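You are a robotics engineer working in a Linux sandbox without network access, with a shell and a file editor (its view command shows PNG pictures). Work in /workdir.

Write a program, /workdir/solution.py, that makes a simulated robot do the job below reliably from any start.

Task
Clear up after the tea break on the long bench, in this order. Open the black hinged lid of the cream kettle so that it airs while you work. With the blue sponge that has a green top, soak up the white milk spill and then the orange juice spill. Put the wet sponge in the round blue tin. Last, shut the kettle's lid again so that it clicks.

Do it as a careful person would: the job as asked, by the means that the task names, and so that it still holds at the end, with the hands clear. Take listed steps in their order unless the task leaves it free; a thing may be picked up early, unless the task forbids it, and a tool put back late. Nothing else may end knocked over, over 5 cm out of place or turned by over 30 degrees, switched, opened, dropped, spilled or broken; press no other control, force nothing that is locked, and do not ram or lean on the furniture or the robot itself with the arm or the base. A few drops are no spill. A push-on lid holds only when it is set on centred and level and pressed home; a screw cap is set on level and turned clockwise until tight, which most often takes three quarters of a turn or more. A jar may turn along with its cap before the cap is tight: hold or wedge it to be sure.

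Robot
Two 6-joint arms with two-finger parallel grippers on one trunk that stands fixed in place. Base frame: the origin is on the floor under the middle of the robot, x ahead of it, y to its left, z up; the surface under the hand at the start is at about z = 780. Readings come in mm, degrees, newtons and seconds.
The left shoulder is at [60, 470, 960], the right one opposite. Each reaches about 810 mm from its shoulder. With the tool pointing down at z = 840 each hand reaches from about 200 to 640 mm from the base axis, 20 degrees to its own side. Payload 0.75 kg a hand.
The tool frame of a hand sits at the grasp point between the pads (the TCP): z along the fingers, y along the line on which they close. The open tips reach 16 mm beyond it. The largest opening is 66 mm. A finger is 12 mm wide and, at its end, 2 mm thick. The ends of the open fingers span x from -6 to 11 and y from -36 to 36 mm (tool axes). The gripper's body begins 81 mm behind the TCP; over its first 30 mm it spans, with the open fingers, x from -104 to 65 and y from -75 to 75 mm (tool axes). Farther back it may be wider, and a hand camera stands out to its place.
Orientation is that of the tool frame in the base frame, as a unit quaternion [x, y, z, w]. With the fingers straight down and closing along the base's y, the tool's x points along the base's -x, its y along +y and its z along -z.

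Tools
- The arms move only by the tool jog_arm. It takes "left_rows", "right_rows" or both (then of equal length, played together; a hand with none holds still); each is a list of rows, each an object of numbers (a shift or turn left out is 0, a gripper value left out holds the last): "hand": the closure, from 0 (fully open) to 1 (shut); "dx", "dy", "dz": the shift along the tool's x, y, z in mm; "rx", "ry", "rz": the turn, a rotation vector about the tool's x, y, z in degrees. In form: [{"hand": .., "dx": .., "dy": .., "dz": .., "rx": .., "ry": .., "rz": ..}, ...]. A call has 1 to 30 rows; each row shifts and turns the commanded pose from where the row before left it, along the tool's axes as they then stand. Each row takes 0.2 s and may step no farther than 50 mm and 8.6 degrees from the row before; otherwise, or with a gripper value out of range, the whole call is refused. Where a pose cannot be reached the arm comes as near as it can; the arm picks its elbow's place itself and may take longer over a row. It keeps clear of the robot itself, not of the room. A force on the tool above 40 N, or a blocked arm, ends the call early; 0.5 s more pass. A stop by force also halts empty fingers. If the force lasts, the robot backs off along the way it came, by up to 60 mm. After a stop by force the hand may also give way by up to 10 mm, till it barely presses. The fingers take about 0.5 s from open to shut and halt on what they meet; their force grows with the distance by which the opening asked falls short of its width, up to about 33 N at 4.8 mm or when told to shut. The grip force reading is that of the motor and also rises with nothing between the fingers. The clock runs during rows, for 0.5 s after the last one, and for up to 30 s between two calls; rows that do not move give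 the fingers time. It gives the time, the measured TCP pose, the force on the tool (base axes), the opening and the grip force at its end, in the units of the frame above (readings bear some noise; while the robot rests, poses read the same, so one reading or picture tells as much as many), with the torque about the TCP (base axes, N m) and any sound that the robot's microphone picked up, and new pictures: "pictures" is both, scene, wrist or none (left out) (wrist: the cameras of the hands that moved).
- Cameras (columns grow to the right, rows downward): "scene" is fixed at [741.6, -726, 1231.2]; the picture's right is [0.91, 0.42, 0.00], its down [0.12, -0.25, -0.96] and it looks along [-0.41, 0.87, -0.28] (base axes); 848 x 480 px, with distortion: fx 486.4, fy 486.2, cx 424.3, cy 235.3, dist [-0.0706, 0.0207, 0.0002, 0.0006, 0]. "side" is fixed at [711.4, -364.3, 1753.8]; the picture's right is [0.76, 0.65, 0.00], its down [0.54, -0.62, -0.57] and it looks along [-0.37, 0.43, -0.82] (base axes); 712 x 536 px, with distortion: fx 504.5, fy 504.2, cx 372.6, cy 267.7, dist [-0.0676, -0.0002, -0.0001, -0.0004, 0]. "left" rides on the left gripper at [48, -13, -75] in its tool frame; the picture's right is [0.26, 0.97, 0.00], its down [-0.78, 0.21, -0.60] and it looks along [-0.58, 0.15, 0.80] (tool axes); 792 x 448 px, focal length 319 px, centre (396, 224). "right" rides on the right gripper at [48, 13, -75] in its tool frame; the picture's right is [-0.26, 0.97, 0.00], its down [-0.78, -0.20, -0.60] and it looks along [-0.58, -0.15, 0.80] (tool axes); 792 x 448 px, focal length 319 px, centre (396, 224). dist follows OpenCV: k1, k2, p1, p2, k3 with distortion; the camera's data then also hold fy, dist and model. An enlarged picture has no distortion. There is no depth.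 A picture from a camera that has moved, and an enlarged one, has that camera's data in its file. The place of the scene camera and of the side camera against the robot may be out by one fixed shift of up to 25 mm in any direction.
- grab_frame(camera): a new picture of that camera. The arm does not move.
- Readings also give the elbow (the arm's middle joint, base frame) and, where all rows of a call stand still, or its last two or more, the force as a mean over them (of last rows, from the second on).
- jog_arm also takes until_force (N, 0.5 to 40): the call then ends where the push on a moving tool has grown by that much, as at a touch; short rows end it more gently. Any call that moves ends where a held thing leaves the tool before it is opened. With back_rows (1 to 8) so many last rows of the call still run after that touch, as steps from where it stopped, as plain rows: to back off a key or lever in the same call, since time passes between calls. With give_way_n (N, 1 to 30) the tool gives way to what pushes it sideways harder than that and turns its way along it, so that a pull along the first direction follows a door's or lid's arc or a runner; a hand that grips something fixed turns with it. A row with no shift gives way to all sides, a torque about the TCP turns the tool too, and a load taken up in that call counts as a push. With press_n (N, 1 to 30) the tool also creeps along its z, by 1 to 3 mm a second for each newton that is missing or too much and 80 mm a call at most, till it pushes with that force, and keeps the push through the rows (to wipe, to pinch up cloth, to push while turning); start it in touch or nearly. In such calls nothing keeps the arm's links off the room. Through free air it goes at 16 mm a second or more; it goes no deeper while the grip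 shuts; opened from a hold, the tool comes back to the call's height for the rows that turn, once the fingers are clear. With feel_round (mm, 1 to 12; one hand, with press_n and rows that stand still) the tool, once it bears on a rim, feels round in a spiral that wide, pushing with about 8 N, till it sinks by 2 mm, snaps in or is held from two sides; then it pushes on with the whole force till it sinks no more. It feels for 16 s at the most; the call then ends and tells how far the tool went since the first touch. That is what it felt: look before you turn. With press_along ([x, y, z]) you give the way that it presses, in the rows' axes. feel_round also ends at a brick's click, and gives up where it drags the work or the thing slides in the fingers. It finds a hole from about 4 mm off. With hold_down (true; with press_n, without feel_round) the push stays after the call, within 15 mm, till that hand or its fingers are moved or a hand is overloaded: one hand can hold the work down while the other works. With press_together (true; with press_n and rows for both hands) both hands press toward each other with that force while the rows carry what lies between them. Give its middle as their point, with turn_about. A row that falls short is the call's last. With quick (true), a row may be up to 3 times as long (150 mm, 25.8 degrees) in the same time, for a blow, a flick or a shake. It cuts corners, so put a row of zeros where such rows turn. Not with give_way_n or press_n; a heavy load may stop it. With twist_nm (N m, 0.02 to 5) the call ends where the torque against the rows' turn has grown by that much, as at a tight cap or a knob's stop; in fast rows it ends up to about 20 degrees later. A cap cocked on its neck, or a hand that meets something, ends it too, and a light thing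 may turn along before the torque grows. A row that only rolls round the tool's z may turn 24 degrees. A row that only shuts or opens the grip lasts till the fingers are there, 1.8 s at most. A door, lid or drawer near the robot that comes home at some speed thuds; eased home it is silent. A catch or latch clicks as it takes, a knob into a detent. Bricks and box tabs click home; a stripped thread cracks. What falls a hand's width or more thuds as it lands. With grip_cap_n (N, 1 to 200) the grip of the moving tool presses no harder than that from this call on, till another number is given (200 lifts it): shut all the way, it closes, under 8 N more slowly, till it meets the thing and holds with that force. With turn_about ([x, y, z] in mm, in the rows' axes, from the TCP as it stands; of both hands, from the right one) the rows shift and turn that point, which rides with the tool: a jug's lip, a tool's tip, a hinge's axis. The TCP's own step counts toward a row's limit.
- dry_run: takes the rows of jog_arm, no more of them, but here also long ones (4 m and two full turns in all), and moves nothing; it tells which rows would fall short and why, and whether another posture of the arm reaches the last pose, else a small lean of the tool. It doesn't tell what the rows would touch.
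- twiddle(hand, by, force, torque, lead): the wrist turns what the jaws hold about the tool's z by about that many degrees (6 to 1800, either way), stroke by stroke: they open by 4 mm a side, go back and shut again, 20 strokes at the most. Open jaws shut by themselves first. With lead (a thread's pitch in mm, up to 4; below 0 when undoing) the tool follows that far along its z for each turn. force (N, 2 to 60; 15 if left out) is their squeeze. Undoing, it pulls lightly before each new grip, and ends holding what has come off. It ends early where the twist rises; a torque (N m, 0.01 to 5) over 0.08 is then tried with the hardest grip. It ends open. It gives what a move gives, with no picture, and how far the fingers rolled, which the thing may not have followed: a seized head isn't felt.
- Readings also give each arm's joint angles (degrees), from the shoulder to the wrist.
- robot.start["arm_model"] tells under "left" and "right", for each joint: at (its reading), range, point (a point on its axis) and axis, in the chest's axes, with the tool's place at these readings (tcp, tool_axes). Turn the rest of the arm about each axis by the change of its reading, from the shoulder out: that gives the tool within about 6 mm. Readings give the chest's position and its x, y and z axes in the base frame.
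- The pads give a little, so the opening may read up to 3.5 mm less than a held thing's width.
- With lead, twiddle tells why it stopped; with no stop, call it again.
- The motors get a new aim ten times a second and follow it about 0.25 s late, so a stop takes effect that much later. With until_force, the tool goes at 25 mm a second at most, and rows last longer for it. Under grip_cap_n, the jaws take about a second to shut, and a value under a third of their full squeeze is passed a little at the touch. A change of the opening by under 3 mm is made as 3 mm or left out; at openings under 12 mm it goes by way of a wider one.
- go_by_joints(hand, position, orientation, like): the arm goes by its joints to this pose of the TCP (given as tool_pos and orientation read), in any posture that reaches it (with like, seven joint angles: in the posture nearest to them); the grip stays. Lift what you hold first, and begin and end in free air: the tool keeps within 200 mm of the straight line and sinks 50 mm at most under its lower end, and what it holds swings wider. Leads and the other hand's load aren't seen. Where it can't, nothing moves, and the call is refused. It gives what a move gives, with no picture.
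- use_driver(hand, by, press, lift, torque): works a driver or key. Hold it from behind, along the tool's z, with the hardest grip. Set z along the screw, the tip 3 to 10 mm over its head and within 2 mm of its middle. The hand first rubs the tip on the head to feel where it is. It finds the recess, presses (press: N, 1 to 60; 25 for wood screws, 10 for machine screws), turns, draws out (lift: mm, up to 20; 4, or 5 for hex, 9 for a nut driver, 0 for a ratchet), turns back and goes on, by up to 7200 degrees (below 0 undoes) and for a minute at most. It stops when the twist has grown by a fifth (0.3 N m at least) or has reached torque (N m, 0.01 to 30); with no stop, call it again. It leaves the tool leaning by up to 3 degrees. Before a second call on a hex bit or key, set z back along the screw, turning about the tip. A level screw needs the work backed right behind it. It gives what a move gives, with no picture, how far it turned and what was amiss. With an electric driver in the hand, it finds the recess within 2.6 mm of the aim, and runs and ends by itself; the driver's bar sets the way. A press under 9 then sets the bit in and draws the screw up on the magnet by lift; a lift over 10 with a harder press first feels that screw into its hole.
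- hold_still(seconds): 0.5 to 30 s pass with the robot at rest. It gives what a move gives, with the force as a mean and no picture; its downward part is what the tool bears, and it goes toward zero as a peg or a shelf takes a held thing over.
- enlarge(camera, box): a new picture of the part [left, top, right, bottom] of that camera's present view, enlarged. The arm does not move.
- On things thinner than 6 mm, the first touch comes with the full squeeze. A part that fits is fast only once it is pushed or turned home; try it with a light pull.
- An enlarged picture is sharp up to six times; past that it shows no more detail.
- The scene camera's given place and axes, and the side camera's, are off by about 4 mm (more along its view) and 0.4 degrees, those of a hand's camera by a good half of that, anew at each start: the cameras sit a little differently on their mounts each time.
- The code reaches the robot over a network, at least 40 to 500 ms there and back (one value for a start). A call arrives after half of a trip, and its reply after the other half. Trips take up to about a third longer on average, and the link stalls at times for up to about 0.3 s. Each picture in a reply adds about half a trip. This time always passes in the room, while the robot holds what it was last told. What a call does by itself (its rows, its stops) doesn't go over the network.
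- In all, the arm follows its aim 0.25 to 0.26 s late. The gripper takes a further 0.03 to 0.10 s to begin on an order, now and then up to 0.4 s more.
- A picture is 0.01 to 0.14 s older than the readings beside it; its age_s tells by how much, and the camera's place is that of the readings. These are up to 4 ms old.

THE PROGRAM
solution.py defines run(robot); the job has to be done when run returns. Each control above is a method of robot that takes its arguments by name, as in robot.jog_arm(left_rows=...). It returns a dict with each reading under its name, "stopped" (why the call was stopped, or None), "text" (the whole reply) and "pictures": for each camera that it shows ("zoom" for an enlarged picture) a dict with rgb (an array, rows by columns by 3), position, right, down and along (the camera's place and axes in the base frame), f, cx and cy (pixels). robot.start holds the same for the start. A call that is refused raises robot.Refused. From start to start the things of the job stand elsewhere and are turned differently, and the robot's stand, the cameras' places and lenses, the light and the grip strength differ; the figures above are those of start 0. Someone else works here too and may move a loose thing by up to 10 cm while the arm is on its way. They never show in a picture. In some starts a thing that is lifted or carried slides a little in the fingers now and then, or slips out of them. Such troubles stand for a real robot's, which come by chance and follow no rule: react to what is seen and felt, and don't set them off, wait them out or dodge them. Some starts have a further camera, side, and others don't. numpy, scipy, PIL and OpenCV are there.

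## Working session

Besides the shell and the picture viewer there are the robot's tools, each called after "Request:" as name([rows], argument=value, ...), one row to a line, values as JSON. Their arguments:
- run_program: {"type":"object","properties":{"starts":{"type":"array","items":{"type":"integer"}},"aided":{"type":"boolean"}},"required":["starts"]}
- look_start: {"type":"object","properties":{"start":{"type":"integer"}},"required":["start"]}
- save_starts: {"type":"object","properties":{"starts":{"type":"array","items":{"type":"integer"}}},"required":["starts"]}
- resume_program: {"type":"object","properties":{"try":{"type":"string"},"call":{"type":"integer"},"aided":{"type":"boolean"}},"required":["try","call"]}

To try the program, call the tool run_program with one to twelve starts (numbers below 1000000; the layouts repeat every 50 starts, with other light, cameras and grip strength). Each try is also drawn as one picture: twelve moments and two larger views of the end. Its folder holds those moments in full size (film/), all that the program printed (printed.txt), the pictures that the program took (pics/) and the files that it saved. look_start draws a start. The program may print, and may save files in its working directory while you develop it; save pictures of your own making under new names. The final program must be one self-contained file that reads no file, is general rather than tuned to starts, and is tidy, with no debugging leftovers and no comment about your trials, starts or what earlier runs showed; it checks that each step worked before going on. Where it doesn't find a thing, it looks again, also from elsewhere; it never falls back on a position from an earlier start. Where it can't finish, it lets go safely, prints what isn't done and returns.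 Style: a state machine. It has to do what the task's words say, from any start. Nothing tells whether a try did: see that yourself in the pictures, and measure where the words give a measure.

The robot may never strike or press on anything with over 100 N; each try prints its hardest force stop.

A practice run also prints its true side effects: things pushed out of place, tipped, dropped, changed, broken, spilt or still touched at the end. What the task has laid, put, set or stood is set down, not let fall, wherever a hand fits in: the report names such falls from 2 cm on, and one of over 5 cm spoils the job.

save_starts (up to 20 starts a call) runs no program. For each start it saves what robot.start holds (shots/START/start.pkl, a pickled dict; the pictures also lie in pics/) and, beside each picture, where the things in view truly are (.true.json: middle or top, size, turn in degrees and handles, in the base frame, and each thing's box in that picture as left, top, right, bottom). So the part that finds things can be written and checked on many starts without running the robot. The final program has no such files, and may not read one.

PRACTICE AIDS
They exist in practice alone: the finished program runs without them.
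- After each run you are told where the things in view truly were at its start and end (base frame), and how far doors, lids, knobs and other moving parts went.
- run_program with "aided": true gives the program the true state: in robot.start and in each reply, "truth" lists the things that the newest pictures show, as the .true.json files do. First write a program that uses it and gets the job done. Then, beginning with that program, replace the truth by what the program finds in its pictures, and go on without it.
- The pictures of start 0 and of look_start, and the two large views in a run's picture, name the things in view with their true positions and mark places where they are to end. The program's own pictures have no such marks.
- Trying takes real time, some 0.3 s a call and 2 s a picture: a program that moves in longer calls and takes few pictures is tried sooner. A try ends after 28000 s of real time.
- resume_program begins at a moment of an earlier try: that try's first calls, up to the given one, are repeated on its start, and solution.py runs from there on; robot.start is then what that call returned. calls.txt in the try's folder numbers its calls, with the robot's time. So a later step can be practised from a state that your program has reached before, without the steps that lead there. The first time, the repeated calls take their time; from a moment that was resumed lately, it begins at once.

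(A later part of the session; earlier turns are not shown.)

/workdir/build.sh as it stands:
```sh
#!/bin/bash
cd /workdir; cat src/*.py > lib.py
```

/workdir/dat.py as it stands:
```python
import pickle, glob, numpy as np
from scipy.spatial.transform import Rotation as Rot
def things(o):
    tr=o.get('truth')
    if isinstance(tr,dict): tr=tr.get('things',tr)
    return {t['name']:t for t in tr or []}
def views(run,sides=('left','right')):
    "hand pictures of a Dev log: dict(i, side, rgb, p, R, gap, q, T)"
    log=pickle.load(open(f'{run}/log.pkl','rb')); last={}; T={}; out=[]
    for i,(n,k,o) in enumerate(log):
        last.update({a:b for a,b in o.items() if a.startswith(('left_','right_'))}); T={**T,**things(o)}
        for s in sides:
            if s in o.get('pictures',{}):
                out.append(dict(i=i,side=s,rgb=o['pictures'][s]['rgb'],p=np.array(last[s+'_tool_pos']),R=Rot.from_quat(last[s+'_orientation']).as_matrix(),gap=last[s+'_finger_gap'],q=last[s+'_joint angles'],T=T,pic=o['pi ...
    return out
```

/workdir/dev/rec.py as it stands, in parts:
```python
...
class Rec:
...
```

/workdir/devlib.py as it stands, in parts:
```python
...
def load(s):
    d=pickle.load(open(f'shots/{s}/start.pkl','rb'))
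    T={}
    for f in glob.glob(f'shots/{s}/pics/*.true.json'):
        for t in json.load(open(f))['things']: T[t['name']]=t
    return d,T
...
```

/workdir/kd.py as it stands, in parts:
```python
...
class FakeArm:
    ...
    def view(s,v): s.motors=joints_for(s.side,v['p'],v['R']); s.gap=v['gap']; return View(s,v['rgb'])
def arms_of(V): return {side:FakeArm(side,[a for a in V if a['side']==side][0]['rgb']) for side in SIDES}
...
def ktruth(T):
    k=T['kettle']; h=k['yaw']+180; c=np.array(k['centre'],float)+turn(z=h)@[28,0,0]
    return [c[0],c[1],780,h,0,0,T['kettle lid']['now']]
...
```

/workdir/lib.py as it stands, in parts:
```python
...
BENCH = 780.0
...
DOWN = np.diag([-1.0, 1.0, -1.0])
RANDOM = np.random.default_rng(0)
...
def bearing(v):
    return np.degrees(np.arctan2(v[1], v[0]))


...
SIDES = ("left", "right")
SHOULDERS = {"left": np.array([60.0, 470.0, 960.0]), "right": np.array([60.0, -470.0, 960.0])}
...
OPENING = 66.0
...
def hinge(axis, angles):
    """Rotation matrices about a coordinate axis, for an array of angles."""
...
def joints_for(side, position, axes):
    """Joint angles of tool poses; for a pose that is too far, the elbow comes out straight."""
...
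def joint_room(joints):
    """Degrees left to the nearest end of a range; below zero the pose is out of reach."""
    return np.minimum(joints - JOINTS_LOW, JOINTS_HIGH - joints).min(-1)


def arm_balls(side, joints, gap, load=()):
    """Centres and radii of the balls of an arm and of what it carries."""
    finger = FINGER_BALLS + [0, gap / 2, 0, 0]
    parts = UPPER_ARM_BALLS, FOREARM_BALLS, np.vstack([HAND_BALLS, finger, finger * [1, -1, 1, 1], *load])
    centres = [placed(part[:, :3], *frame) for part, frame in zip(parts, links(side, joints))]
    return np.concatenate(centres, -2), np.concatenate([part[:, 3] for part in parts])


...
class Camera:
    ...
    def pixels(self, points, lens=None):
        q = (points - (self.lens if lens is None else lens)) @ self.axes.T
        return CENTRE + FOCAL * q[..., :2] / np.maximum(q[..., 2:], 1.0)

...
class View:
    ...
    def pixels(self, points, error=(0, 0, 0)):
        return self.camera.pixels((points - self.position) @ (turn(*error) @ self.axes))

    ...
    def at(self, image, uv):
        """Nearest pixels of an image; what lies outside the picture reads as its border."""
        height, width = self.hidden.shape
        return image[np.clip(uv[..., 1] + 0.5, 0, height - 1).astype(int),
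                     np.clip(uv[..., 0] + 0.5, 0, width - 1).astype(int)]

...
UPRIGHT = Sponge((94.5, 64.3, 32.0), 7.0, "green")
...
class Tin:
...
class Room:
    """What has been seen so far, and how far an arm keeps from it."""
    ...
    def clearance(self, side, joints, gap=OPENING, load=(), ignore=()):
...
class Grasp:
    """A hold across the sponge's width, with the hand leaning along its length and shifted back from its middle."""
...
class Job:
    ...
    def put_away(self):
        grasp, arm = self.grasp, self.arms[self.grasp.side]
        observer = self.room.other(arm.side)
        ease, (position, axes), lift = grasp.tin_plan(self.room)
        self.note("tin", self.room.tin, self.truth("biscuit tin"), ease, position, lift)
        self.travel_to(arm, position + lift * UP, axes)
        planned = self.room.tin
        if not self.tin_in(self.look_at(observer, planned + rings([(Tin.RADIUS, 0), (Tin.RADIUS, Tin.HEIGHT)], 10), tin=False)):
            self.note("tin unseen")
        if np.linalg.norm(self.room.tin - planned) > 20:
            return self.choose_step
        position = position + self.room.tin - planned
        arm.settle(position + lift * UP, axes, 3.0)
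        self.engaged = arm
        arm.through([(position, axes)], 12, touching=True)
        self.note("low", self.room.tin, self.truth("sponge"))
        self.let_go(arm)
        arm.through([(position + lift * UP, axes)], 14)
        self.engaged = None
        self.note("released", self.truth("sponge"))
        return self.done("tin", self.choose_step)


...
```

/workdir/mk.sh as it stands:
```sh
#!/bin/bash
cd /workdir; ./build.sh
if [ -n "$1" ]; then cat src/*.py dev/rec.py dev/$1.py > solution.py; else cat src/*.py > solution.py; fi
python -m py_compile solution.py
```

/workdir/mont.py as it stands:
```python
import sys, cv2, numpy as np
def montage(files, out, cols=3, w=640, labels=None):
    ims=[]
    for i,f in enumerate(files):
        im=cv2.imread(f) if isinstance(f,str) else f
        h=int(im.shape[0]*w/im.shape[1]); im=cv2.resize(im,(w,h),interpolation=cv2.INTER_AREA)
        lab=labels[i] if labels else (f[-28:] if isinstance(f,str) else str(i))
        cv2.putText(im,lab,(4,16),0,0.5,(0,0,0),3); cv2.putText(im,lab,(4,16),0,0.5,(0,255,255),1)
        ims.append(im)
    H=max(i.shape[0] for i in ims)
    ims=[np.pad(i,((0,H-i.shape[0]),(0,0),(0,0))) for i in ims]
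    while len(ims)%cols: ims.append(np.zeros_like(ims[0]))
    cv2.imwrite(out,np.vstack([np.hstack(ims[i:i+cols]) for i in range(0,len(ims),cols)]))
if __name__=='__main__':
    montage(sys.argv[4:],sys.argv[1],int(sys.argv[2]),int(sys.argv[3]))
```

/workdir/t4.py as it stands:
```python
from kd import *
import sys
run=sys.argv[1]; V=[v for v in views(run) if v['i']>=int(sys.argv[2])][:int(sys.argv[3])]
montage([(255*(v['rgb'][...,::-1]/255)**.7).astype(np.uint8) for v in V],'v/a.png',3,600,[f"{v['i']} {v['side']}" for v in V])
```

```bash
cd /workdir && cat runs/014_start12/notes.txt
```

```text
[7] 14s tip [42.7 -1.4 185.6] | lid -0.00 [0 0 0] 0
[9] 24s levered | lid 6.70 [-1 -2 0] 2
[18] 45s knob 22.60 | lid 2.70 [1 -6 0] 0
[20] 47s trial 0.75 0.59 | lid 17.20 [1 -6 0] 0
[21] 52s swung | lid 80.10 [1 -6 0] 1
[27] 65s stock r {milk: [-8, 242], juice: [99, 394]} T [213 52] S [-35 538] C [92 649] | lid 81.90 [1 -6 0] 1
[29] 74s stock l {milk: [-9, 242], juice: [99, 391]} T [213 52] S [-20 520] C [98 547] 
[29] 74s pick left 0 -5.00 316.99 -1 40.00 
[32] 82s sponge [318.2 273.1 779.8 317.6 1.5 0.7] 0.92 185 [315 270 796] 
[34] 86s sponge [316.5 274.8 782 318.3 1.4 -3.3] 0.82 285 [315 270 796] 
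[37] 94s gripped 43.80 [318 273 796] 
[38] 95s lifted 40.90 [319 275 822] 
[38] 95s wipe milk [323.8 -19 780 ] -81.65 38.56 
[41] 107s wiped 40.60 [287 -35 815] 
[43] 112s shown 1.00 
[43] 112s residue 330 
[43] 112s wipe milk [312.7 -20.9 780 ] -62.76 39.00 
[46] 120s wiped 40.60 [298 -37 818] 
[48] 125s shown 1.00 
[48] 125s residue 0 
[48] 125s wipe juice [431.6 129.7 780 ] -42.48 39.00 
[51] 136s wiped 40.60 [420 91 820] 
[53] 141s shown 1.00 
[53] 141s residue 0 
[53] 141s over [372.7 159.1 780 ] 240 
[57] 154s set down [384 148 796] 
[59] 157s pick right 40 -22.00 55.58 -1 40.00 
[62] 164s sponge [381.4 149.7 775.4 55.8 0.5 0 ] 0.54 92 [384 148 796] 
[65] 167s sponge [378.3 146.6 780.6 55.7 2.1 1.7] 0.41 147 [384 148 796] 
[69] 175s pick right 40 -22.00 56.18 -1 39.60 
[72] 180s sponge [381.5 147.9 778.3 55.8 0.4 -0.1] 0.52 99 [384 148 796] 
[75] 184s sponge [379.5 145.7 781.6 55.4 2.2 2.3] 0.41 142 [384 148 796] 
[79] 190s pick right 40 -22.00 56.17 -1 39.61 
[82] 195s sponge [382.4 146.8 779 55.6 0.1 -0.1] 0.52 101 [384 148 796] 
[85] 199s sponge [381 145 781.8 55.2 2 2 ] 0.41 143 [384 148 796] 
[88] 203s pick right 40 -22.00 56.07 -1 39.63 
[91] 208s sponge [383.1 147 779.4 55.5 0.4 -0.1] 0.52 101 [384 148 796] 
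[94] 212s sponge [381.6 144.8 781.8 55.5 2 1.5] 0.42 148 [384 148 796] 
[97] 215s pick right 40 -22.00 56.19 -1 39.29 
[100] 221s sponge [383.6 146.8 779.7 55.5 0.3 -0 ] 0.52 103 [384 148 796] 
[105] 226s sponge [381.5 144.3 782 55.1 2.2 2.1] 0.41 145 [384 148 796] 
[109] 232s pick right 40 -22.00 55.53 1 40.00 
[112] 237s sponge [383.5 146.2 779.7 55.6 0.1 -0.1] 0.54 98 [384 148 796] 
[115] 242s sponge [384.3 144.2 781.8 55.5 -1.5 -3.3] 0.29 165 [384 148 796] 
[119] 247s pick right 40 -22.00 55.51 1 40.00 
[122] 253s sponge [384 146.2 779.8 55.6 0.3 -0.1] 0.56 92 [384 148 796] 
[125] 257s sponge [384.7 144.2 782.2 55.5 -1.4 -3.4] 0.27 167 [384 148 796] 
[128] 260s pick right 40 -22.00 55.46 -1 40.00 
[131] 266s sponge [383.7 145.8 779.8 55.6 0.1 -0.1] 0.52 101 [384 148 796] 
[134] 269s sponge [382.7 143.8 782.1 55.1 1.9 1.8] 0.41 146 [384 148 796] 
[137] 273s pick right 40 -22.00 55.32 1 40.00 
[140] 278s sponge [383.8 145.7 779.8 55.6 0.1 -0.2] 0.55 100 [384 148 796] 
[145] 284s sponge [382.3 146 779.1 55.6 1 -0 ] 0.36 165 [384 148 796] 
[149] 289s pick right 40 -22.00 55.22 1 40.00 
[152] 294s sponge [384 145.6 779.5 55.5 0.2 -0.1] 0.53 91 [384 148 796] 
[157] 300s sponge [383.9 143.9 781.7 56.1 -1.5 -2.4] 0.39 185 [384 148 796] 
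[161] 309s pick right 40 -22.00 55.77 -1 40.00 
[164] 315s sponge [383.7 145.6 779.7 55.6 0.1 0 ] 0.54 91 [384 148 796] 
[168] 320s sponge [381.5 143.6 782.9 55.3 2.4 2.7] 0.40 135 [384 148 796] 
[171] 323s pick right 40 -22.00 56.03 -1 40.00 
[174] 329s sponge [384 145.6 780.1 55.4 0.2 0 ] 0.55 97 [384 148 796] 
[177] 333s sponge [382 143.8 782.4 55.2 2.2 2.4] 0.42 142 [384 148 796] 
```

View /workdir/runs/014_start12/film.png

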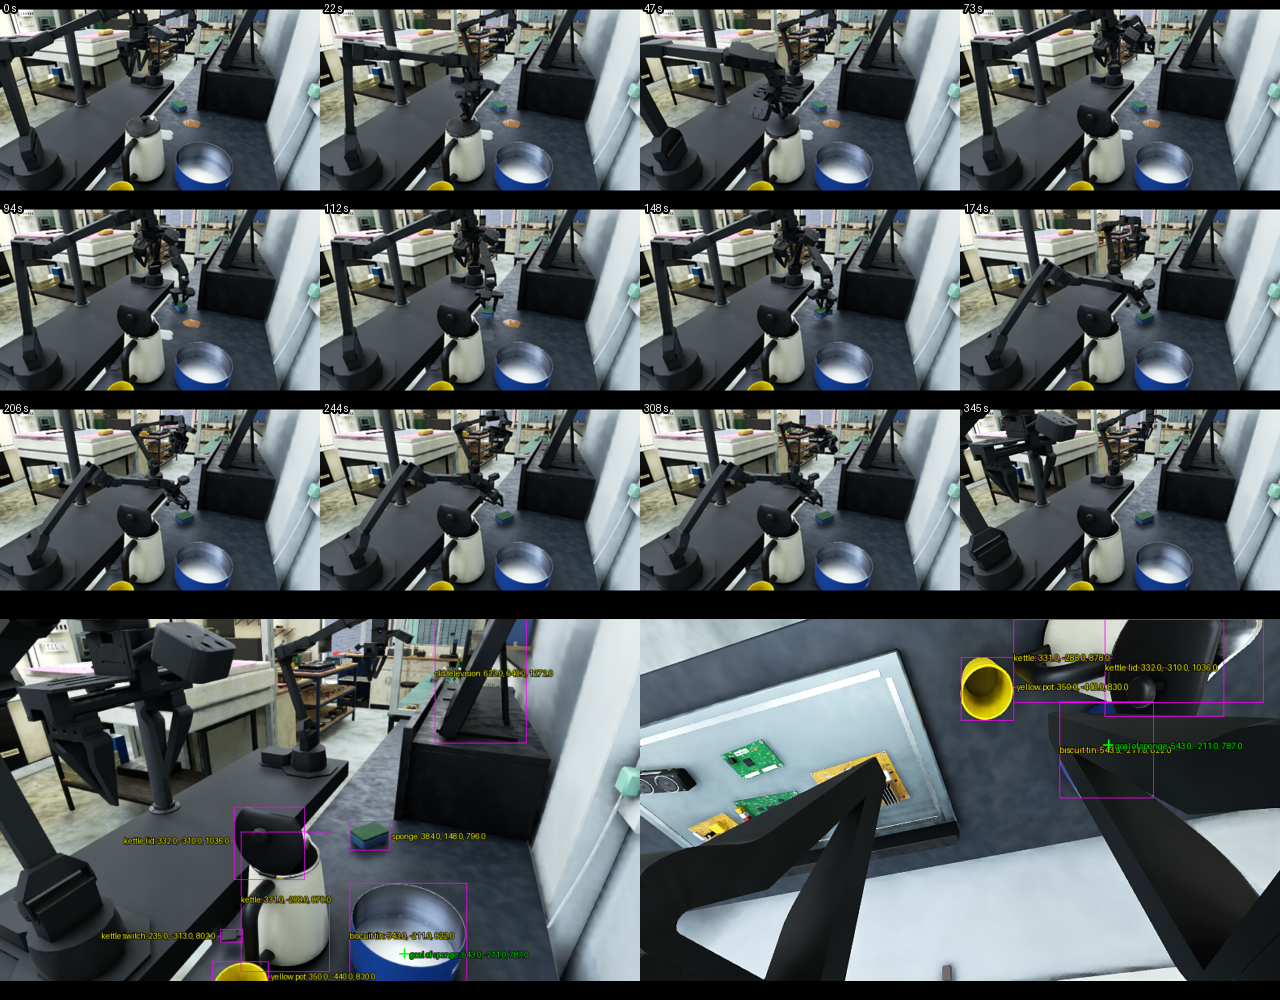

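```bash
cd /workdir && python t4.py runs/014_start12 26 15
```

```text
(no output)
```

View /workdir/v/a.png

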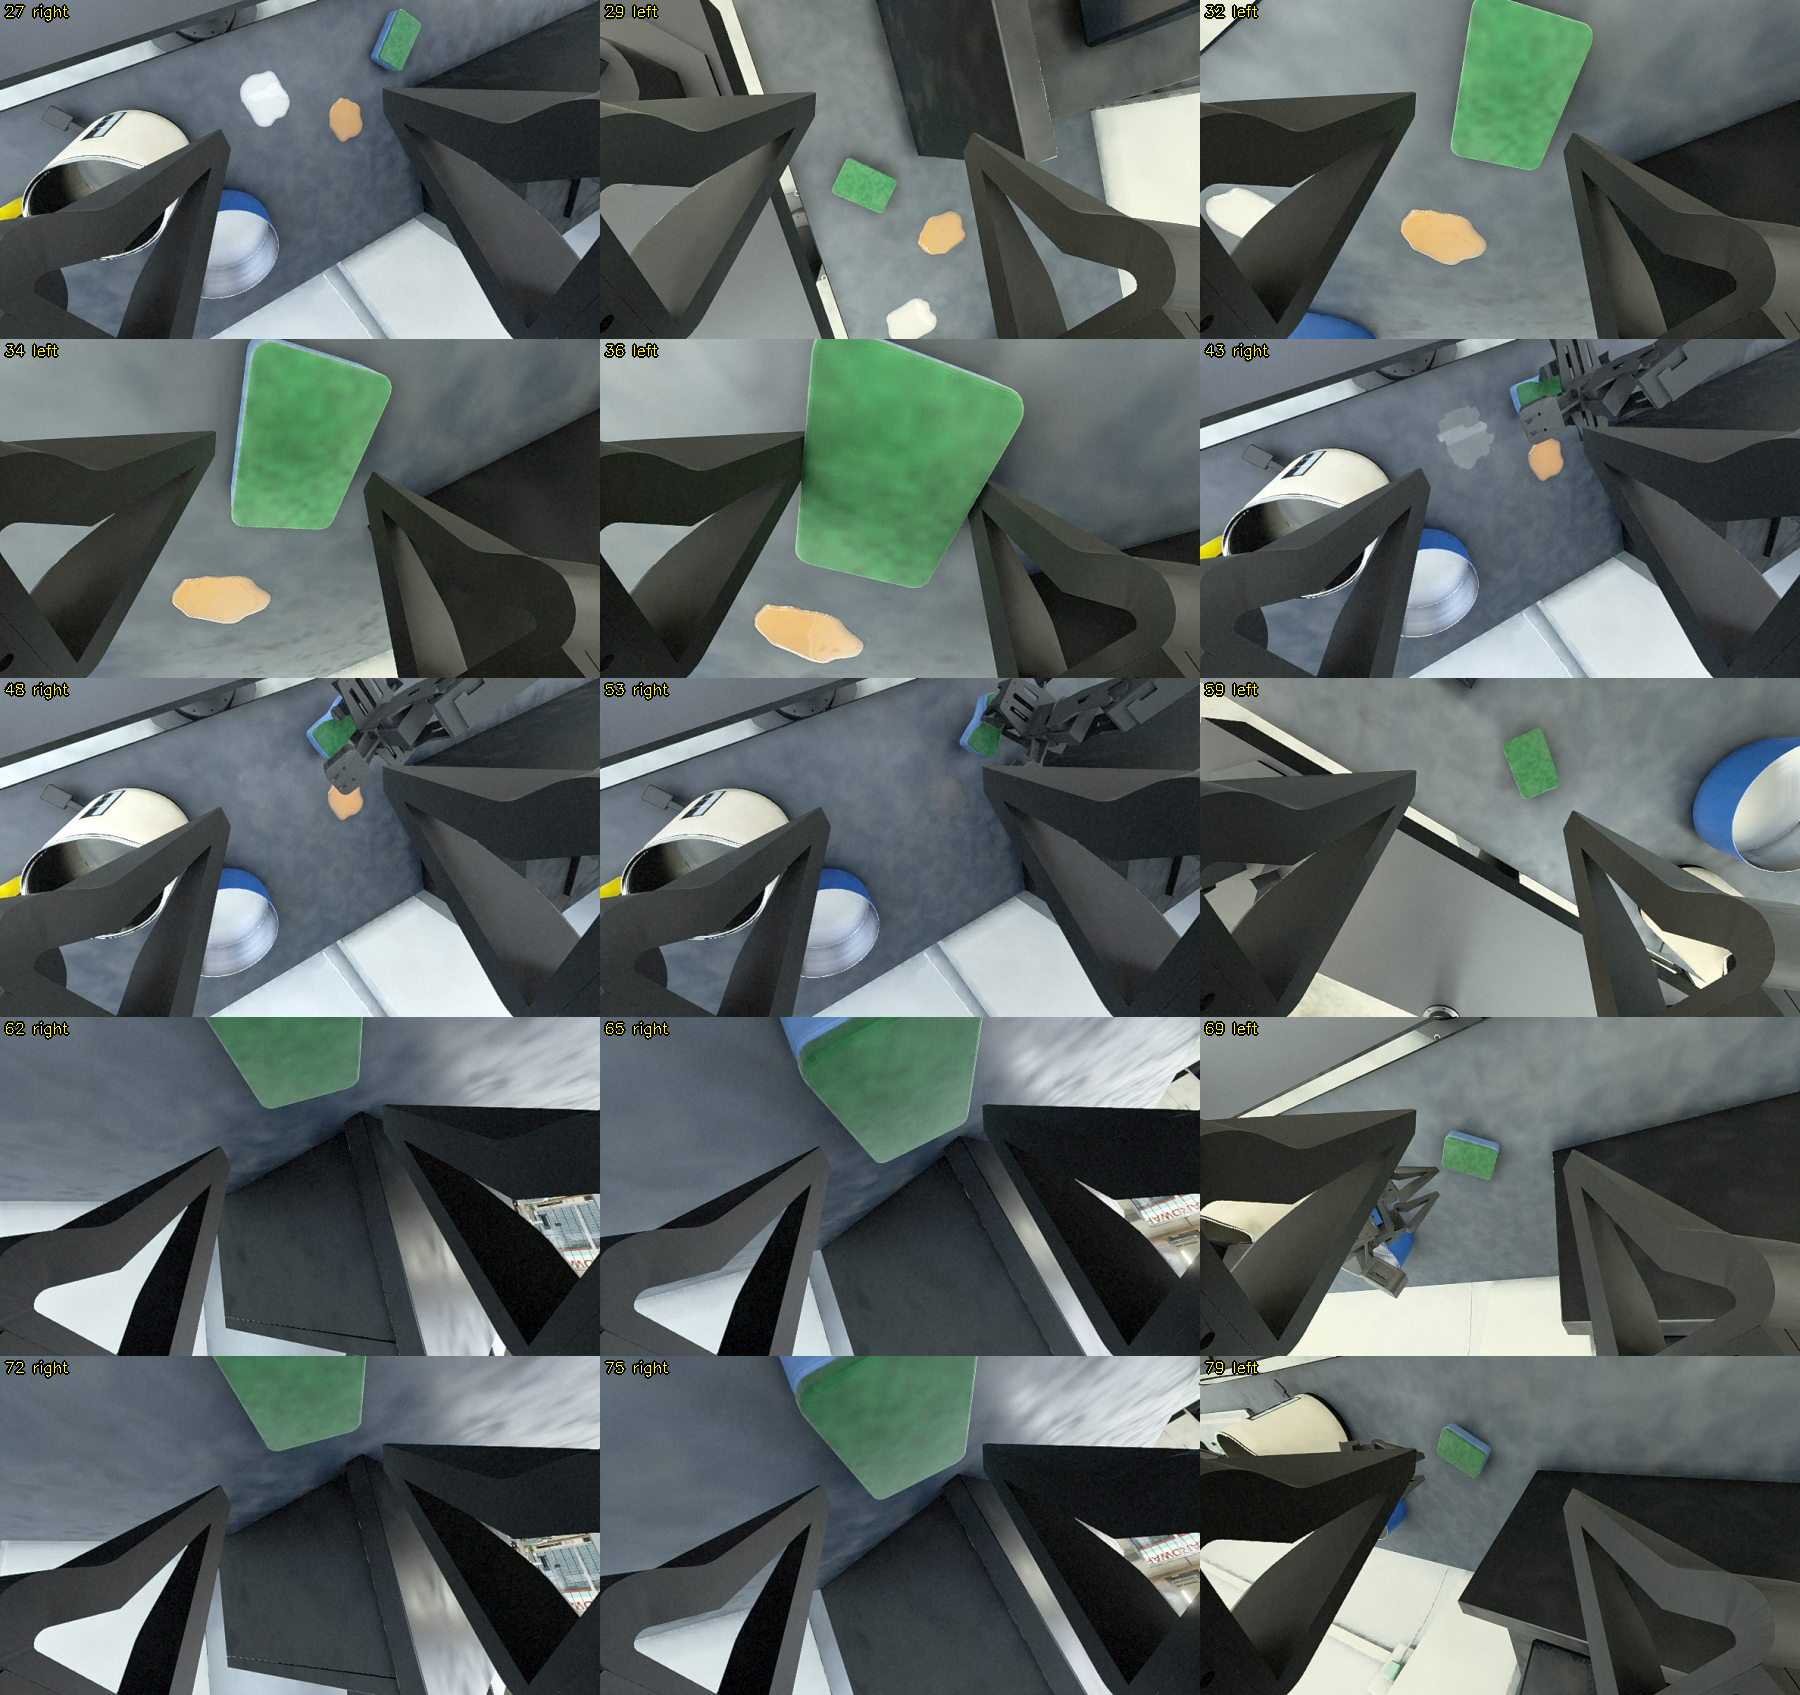

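```bash
cd /workdir && cat > t11.py <<'EOF'
from kd import *
import sys
class A:
    def __init__(s,side): s.side=side; s.joints=np.array([0.,-20,85,0,115,0]); s.gap=66; s.load=()
    def balls(s): return arm_balls(s.side,s.joints,66)
def plan(g,room,N=20000):
    floor, rim = BENCH + Tin.FLOOR, BENCH + Tin.HEIGHT
    outward = bearing(room.tin - SHOULDERS[g.side])
    def rated(v):
        axes = hinge(2,outward)@hinge(0, v[:, 5]) @ hinge(1, -v[:, 4]) @ hinge(2, v[:, 3]) @ DOWN
        corners = (g.corners - g.middle) @ np.swapaxes(axes, 1, 2)
        drop = np.abs(v[:, 2])
        middle = np.c_[room.tin[:2] + v[:, :2], floor + drop - corners[..., 2].min(1)]
        position = middle - axes @ g.middle
        low = joints_for(g.side, position, axes)
        inside = Tin.RADIUS - np.linalg.norm(corners[..., :2] + v[:, None, :2], axis=-1).max(1)
        centres, radii = arm_balls(g.side, low, OPENING)
        wall = np.hypot(np.linalg.norm((centres - room.tin)[..., :2], axis=-1) - Tin.RADIUS, np.maximum(centres[..., 2] - rim, 0))
        wall = (np.minimum(wall, centres[..., 2] - floor) - radii).min(1)
        fall = middle[:, 2] - floor - 16
        clr=room.clearance(g.side, low, ignore=("arm", "bench", "sponge", "tin")); jr=joint_room(low)
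        pen=np.maximum(15-clr,0)+np.maximum(-jr,0)*3+np.maximum(8-inside,0)+np.maximum(4-wall,0)*2
        return -fall-0.5*drop-4*pen, (fall,drop,clr,wall,inside,low,np.degrees(np.arccos(-axes[:,2,2])))
    spread=np.array([20,20,12,100,25,25.]); v=[0,0,0,0,25,0]+RANDOM.normal(size=(N,6))*spread
    for sc in (.5,.4,.3,.2,.15,.1,.06,.04,.02):
        L=v[np.argsort(-rated(v)[0])[:30]]; v=np.vstack([L,np.repeat(L,40,0)+RANDOM.normal(size=(1200,6))*[20,20,12,40,25,25]*sc])
    m,o=rated(v); b=m.argmax(); return m[b],[a[b] for a in o],v[b]
for s in (0,16,21,28,30):
    d,T=load(s); room=Room({k:A(k) for k in SIDES}); room.kettle=np.array(ktruth(T)); room.kettle[6]=82; K=room.kettle[:3]
    room.tin=np.r_[T['biscuit tin']['centre'][:2],780.]; room.cabinet=K[:2]+[95,530]
    for side in SIDES:
        if np.linalg.norm(room.tin[:2]-SHOULDERS[side][:2])>800: continue
        for tl,sh in ((0,5),(0,25),(20,5),(25,25),(50,25),(-25,25)):
            m,(fall,drop,clr,wall,inside,q,p),v=plan(Grasp(side,UPRIGHT,tl,sh),room,8000)
            print(s,side[0],tl,sh,f'fall {fall:.0f} drop {drop:.0f} clr {clr:.0f} wall {wall:.0f} in {inside:.0f} pitch {p:.0f}',q.round().astype(int),'roll',round(v[3]))
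EOF
time python t11.py
```

```text
0 r 0 5 fall 26 drop 0 clr 16 wall 8 in 23 pitch 42 [14 65 33 42 73 95] roll 249
0 r 0 25 fall 28 drop 0 clr 15 wall 15 in 10 pitch 46 [14 52 58 50 56 92] roll -120
0 r 20 5 fall 32 drop 0 clr 15 wall 13 in 39 pitch 44 [14 65 34 44 71 96] roll -112
0 r 25 25 fall 31 drop 0 clr 15 wall 6 in 46 pitch 64 [13 48 77 88 42 65] roll -121
0 r 50 25 fall 31 drop 0 clr 16 wall 10 in 37 pitch 40 [ 16  46  67  42  49 101] roll 231
0 r -25 25 fall 14 drop 0 clr 15 wall 6 in 8 pitch 46 [14 65 36 46 68 96] roll -114
16 l 0 5 fall 14 drop 0 clr 76 wall 14 in 8 pitch 20 [-43  65  28   5  67 163] roll 195
16 l 0 25 fall 17 drop 0 clr 89 wall 26 in 9 pitch 26 [ -38   64   28   -7   63 -166] roll 168
16 l 20 5 fall 13 drop 0 clr 70 wall 4 in 15 pitch 39 [-40  65  35  -3  42   5] roll -4
16 l 25 25 fall 20 drop 0 clr 67 wall 4 in 18 pitch 31 [-40  65  29  -5  56  80] roll -78
16 l 50 25 fall 17 drop 0 clr 86 wall 4 in 22 pitch 24 [-39  56  43  -2  56   7] roll -5
16 l -25 25 fall 1 drop 0 clr 65 wall 9 in 8 pitch 28 [ -39   64   33   -6   55 -167] roll -190
16 r 0 5 fall 30 drop 1 clr 15 wall 4 in 19 pitch 48 [ 31  65  35  45  53 109] roll -128
16 r 0 25 fall 29 drop 0 clr 16 wall 13 in 9 pitch 48 [ 31  64  35  45  56 108] roll -126
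16 r 20 5 fall 34 drop 1 clr 15 wall 4 in 43 pitch 52 [ 31  63  41  52  49 105] roll -129
16 r 25 25 fall 31 drop 0 clr 26 wall 4 in 52 pitch 65 [30 61 50 76 45 82] roll -118
16 r 50 25 fall 31 drop 0 clr 18 wall 5 in 24 pitch 40 [ 30  64  31  34  62 117] roll -132
16 r -25 25 fall 21 drop 1 clr 15 wall 4 in 8 pitch 56 [31 62 45 59 45 98] roll -126
21 l 0 5 fall 24 drop 0 clr 87 wall 6 in 9 pitch 36 [-45  65  31  12  49 157] roll -163
21 l 0 25 fall 25 drop 0 clr 102 wall 19 in 9 pitch 40 [-44  65  30  11  47 160] roll -165
21 l 20 5 fall 30 drop 0 clr 91 wall 5 in 9 pitch 32 [-44  65  29   6  55 167] roll -170
21 l 25 25 fall 31 drop 0 clr 63 wall 5 in 49 pitch 65 [-49  58  57  83  22  84] roll -142
21 l 50 25 fall 31 drop 0 clr 94 wall 5 in 25 pitch 40 [-50  64  31  28  54 132] roll -144
21 l -25 25 fall 14 drop 0 clr 87 wall 7 in 8 pitch 45 [-43  65  35  11  36 164] roll -169
21 r 0 5 fall 31 drop 3 clr 16 wall 4 in 9 pitch 44 [  50   64   35  -41   58 -110] roll 127
21 r 0 25 fall 28 drop 0 clr 15 wall 13 in 8 pitch 47 [  50   64   35  -43   56 -115] roll 132
21 r 20 5 fall 32 drop 0 clr 15 wall 4 in 22 pitch 44 [  50   63   37  -41   58 -113] roll -229
21 r 25 25 fall 31 drop 0 clr 16 wall 4 in 43 pitch 64 [ 53  64  43 -70  57 -87] roll 114
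21 r 50 25 fall 31 drop 0 clr 17 wall 10 in 31 pitch 40 [  50   64   32  -36   65 -116] roll 130
21 r -25 25 fall 31 drop 5 clr 15 wall 4 in 8 pitch 66 [ 53  64  45 -74  54 -82] roll 112
28 r 0 5 fall 23 drop 0 clr 15 wall 5 in 9 pitch 36 [  38   61   38  -25   52 -136] roll 148
28 r 0 25 fall 25 drop 0 clr 16 wall 20 in 8 pitch 39 [  38   64   32  -27   54 -135] roll 146
28 r 20 5 fall 30 drop 0 clr 16 wall 9 in 15 pitch 33 [  38   64   31  -23   60 -139] roll 148
28 r 25 25 fall 31 drop 0 clr 17 wall 5 in 44 pitch 62 [ 44  61  48 -69  46 -92] roll 124
28 r 50 25 fall 31 drop 0 clr 20 wall 11 in 39 pitch 40 [  39   58   44  -28   47 -138] roll 152
28 r -25 25 fall 29 drop 4 clr 15 wall 6 in 8 pitch 63 [ 44  64  43 -68  48 -91] roll 120
30 r 0 5 fall 16 drop 0 clr 15 wall 12 in 8 pitch 23 [  24   58   42  -22   70 -112] roll 125
30 r 0 25 fall 19 drop 0 clr 15 wall 25 in 8 pitch 29 [  25   64   29  -28   79 -106] roll 117
30 r 20 5 fall 25 drop 0 clr 15 wall 14 in 8 pitch 21 [  24   58   39  -19   75 -113] roll 124
30 r 25 25 fall 28 drop 0 clr 16 wall 25 in 10 pitch 23 [  21   49   55  -17   59 -137] roll 148
30 r 50 25 fall 17 drop 0 clr 16 wall 4 in 23 pitch 24 [ 22  48  60 -20  56  52] roll -38
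30 r -25 25 fall 4 drop 0 clr 15 wall 9 in 8 pitch 31 [  24   58   47  -31   62 -108] roll -236
real	0m20.555s
user	0m15.438s
sys	0m5.287s
```

```bash
cd /workdir && cat > t12.py <<'EOF'
from kd import *
V=views('runs/014_start12'); A=arms_of(V)
for v in V:
    if v['i'] in (27,29,43,48,53):
        w=A[v['side']].view(v)
        for n,c in (('milk',(323.8,-19,780)),('juice',(431.6,129.7,780))):
            x,y=np.meshgrid(*[np.arange(-100,101,2.)]*2); cells=np.array(c)+np.stack([x,y,0*x],-1); r=np.hypot(x,y); uv=w.pixels(cells); rgb=w.at(w.rgb,uv)
            ring_=np.median(rgb[(r>80)&(r<100)],0); ins=rgb[r<30]
            print(v['i'],n,'ring',ring_,'in50',np.percentile(ins,50,0),'in97',np.percentile(ins,97,0))
log=pickle.load(open('runs/014_start12/log.pkl','rb'))
for i in range(35,58):
    n,k,o=log[i]; T=things(o)
    if 'sponge' in T:
        R=Rot.from_quat(o['left_orientation']).as_matrix(); print(i,list(k)[:2],np.array(o['left_tool_pos']),(np.array(T['sponge']['centre'])-o['left_tool_pos'])@R,o['left_finger_gap'],np.array(o['left_force']))
print(T['sponge'])
EOF
python t12.py
```

```text
27 milk ring [71.4 82.8 93.6] in50 [222.9 233.4 237.3] in97 [239.7 249.4 252.7]
27 juice ring [62.9 73.6 83. ] in50 [188.7 139.3  86.9] in97 [197.  146.1  89.5]
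29 milk ring [105.8 118.8 119.4] in50 [238.7 240.1 216.3] in97 [252.7 252.5 225.1]
29 juice ring [ 91.3 103.9 105. ] in50 [217.9 169.7 101.5] in97 [223.3 175.9 108.5]
43 milk ring [67.8 79.3 90. ] in50 [103.6 115.3 122.4] in97 [125.  138.9 147.2]
43 juice ring [58.3 68.7 75.5] in50 [197.8 145.4  90.5] in97 [203.2 150.4  93.5]
48 milk ring [74.1 86.7 98.2] in50 [ 84.2  97.7 109. ] in97 [ 90.2 103.9 115.5]
48 juice ring [61.3 72.2 81.4] in50 [209.5 155.   97.4] in97 [217.1 161.3 105.2]
53 milk ring [67.4 78.5 89. ] in50 [71.7 83.7 94.5] in97 [ 77.7  89.5 100.4]
53 juice ring [54.2 64.5 73.8] in50 [66.4 72.  78.4] in97 [73.3 78.4 84.1]
35 ['left_rows'] [315.8 275.4 811.7] [-3.3  0.8 15.7] 66.0 [ 3.2 -3.2  7.6]
36 ['left_rows', 'pictures'] [315.5 275.7 811.4] [-3.7  0.8 15.4] 66.0 [ 2.5 -3.1  7.4]
37 ['left_rows', 'grip_cap_n'] [315.4 276.  811.2] [-4.1  0.6 15.2] 43.8 [-0.5  0.7  5.5]
38 ['left_rows'] [315.8 276.3 840.1] [-3.5  2.4 17.9] 40.9 [  0.4   0.5 -10.9]
39 ['left_rows'] [281.3  -9.7 830.7] [-2.2  2.  17.7] 40.6 [-9.3 21.7  0.8]
40 ['left_rows'] [292.3 -34.6 804.9] [-2.6  3.5  8.9] 40.9 [ 14.6 -23.3   2.5]
41 ['left_rows'] [284.6 -32.8 832.3] [-2.5  2.6 17.2] 40.6 [-1.4  3.8 -9.9]
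42 ['left_rows'] [293.7 128.  846.6] [-2.6  2.2 17.7] 40.6 [  9.  -15.1  -4. ]
43 ['right_rows', 'pictures'] [293.4 128.3 847. ] [-2.   2.5 18. ] 40.6 [  9.9 -14.7  -3.7]
44 ['left_rows'] [284.9 -16.7 837.2] [-3.2  2.3 17.2] 40.6 [-10.6  23.2  -0.1]
45 ['left_rows'] [299.1 -36.2 809.4] [-3.4  4.  13.4] 40.7 [-10.3  25.8   3.9]
46 ['left_rows'] [293.7 -34.7 835.9] [-4.   3.4 17.8] 40.6 [-1.4  3.5 -9.5]
47 ['left_rows'] [282.  124.1 847.3] [-3.2  3.  18.3] 40.6 [  9.3 -15.5  -5.2]
48 ['right_rows', 'pictures'] [282.  125.  847.3] [-4.   2.6 18.4] 40.6 [  8.8 -14.2  -5.5]
49 ['left_rows'] [395.4 110.7 841.5] [-4.1  2.6 18.5] 40.6 [-14.6  14.1   0.6]
50 ['left_rows'] [421.7  92.8 810.1] [-4.   3.4 14.1] 40.7 [-9.1 12.9  4.5]
51 ['left_rows'] [416.1  92.9 838.1] [-4.1  1.8 18.1] 40.6 [-1.7  2.4 -9.4]
52 ['left_rows'] [312.  221.5 846.9] [-4.2  2.9 18.9] 40.6 [ 11.2 -11.9  -3.6]
53 ['right_rows', 'pictures'] [311.9 221.9 847.2] [-4.5  2.6 18.3] 40.6 [ 11.1 -10.1  -4.5]
54 ['left_rows'] [372.9 156.5 842.5] [-2.1  0.3 18.6] 40.6 [-13.7  12.    0.2]
55 ['left_rows'] [374.4 156.4 812.2] [-2.3 -0.2 15.3] 40.7 [ 1.7 -1.7  8.1]
56 ['left_rows'] [374.5 156.4 812.2] [-2.4 -0.3 16.3] 65.7 [-2.7  2.3 -1.4]
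57 ['left_rows'] [372.2 157.3 872. ] [ 0.3 15.2 76. ] 65.7 [-0.6  2.3 -9.6]
{'name': 'sponge', 'centre': [384.0, 148.0, 796.0], 'corners': [[383.0, 94.0, 809.0], [434.0, 168.0, 797.0], [385.0, 202.0, 809.0], [334.0, 128.0, 809.0]], 'top_z': 812.0}
```

```bash
cd /workdir && cat > dev/e1.py <<'EOF'
def run(robot):
    r=Rec(robot)
    def show(o,tag):
        T=r.T.get('sponge'); print(tag,np.array(o['left_tool_pos']),o['left_finger_gap'],T['centre'],T['top_z'],[c[2] for c in T['corners']])
    show(robot.start,'s')
    for i in range(12):
        show(r.jog_arm(left_rows=[{'dz':-4}]),i)
    r.jog_arm(left_rows=[{'dz':0}],pictures='both')
EOF
./mk.sh e1; sed -n 50,60p runs/014_start12/calls.txt | cut -c1-200
```

```text
50 134.8 s jog_arm
51 136.2 s jog_arm
52 140.0 s jog_arm
53 140.9 s jog_arm
54 147.7 s jog_arm
55 149.3 s jog_arm
56 151.5 s jog_arm
57 153.7 s jog_arm
58 156.0 s jog_arm
59 156.8 s jog_arm
60 161.9 s jog_arm
```

Request:
resume_program(try="runs/014_start12", call=56, aided=true)

```text
start 12: the program ran to its end; ended at 162 s after 13 calls; force stops 0; side effects: sink sponge is still touched; picture: runs/015_start12/film.png
truly, at the start (base frame, mm): kettle lid middle [330.0, -254.0, 979.0], turned to -0.0 degrees (shut 0.0, open 82.0); sponge middle [315.0, 270.0, 796.0]; biscuit tin middle [543.0, -211.0, 822.0], turned 87.0 degrees; kettle middle [330.0, -282.0, 878.0], turned -90.0 degrees; old television middle [623.0, 640.0, 1272.0], turned -90.0 degrees; kettle switch middle [233.0, -306.0, 802.0], turned to -0.0 degrees (shut 0.0, open 14.0); yellow pot middle [350.0, -440.0, 830.0], turned 180.0 degrees
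truly, at the end (base frame, mm): kettle lid middle [332.0, -310.0, 1036.0], turned to 81.9 degrees (shut 0.0, open 82.0); sponge middle [368.0, 159.0, 800.0]; biscuit tin middle [543.0, -211.0, 822.0], turned 87.0 degrees; kettle middle [331.0, -288.0, 878.0], turned -89.0 degrees; kettle switch middle [235.0, -313.0, 802.0], turned to 0.0 degrees (shut 0.0, open 14.0)
truly, parts that move: kettle lid turns from 0 (shut) to 82 (open) degrees: -0 at the start, -0 to 81.9 on the way, 81.9 at the end; kettle switch turns from 0 (shut) to 14 (open) degrees: -0 at the start, -0 to -0 on the way, 0 at the end
s [374.2 156.2 812.3] 65.7 [373.0, 154.0, 796.0] 812.0 [783.0, 809.0, 783.0, 799.0]
0 [372.9 157.7 810.6] 65.8 [372.0, 154.0, 796.0] 812.0 [783.0, 783.0, 783.0, 809.0]
1 [372.7 158.2 810.3] 65.8 [371.0, 154.0, 796.0] 812.0 [783.0, 783.0, 797.0, 809.0]
2 [371.3 160.2 810.3] 65.8 [370.0, 155.0, 796.0] 812.0 [783.0, 783.0, 809.0, 809.0]
3 [370.  161.9 810.3] 65.8 [368.0, 156.0, 796.0] 812.0 [783.0, 783.0, 797.0, 809.0]
4 [368.7 163.1 810.8] 65.8 [366.0, 157.0, 796.0] 812.0 [783.0, 783.0, 809.0, 809.0]
5 [368.2 163.7 813.7] 65.7 [366.0, 158.0, 796.0] 812.0 [783.0, 809.0, 783.0, 809.0]
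6 [367.6 164.5 817. ] 65.7 [365.0, 159.0, 796.0] 812.0 [809.0, 783.0, 809.0, 809.0]
7 [366.8 165.2 820.4] 65.7 [365.0, 159.0, 796.0] 812.0 [783.0, 784.0, 809.0, 809.0]
8 [367.1 165.1 824.4] 65.7 [365.0, 159.0, 796.0] 812.0 [809.0, 797.0, 809.0, 809.0]
9 [367.2 164.9 828.1] 65.7 [365.0, 159.0, 796.0] 813.0 [784.0, 797.0, 809.0, 809.0]
10 [367.3 164.9 831.6] 65.7 [366.0, 159.0, 798.0] 816.0 [787.0, 786.0, 809.0, 809.0]
11 [367.3 165.  836.3] 65.7 [367.0, 159.0, 800.0] 820.0 [791.0, 791.0, 808.0, 808.0]
```

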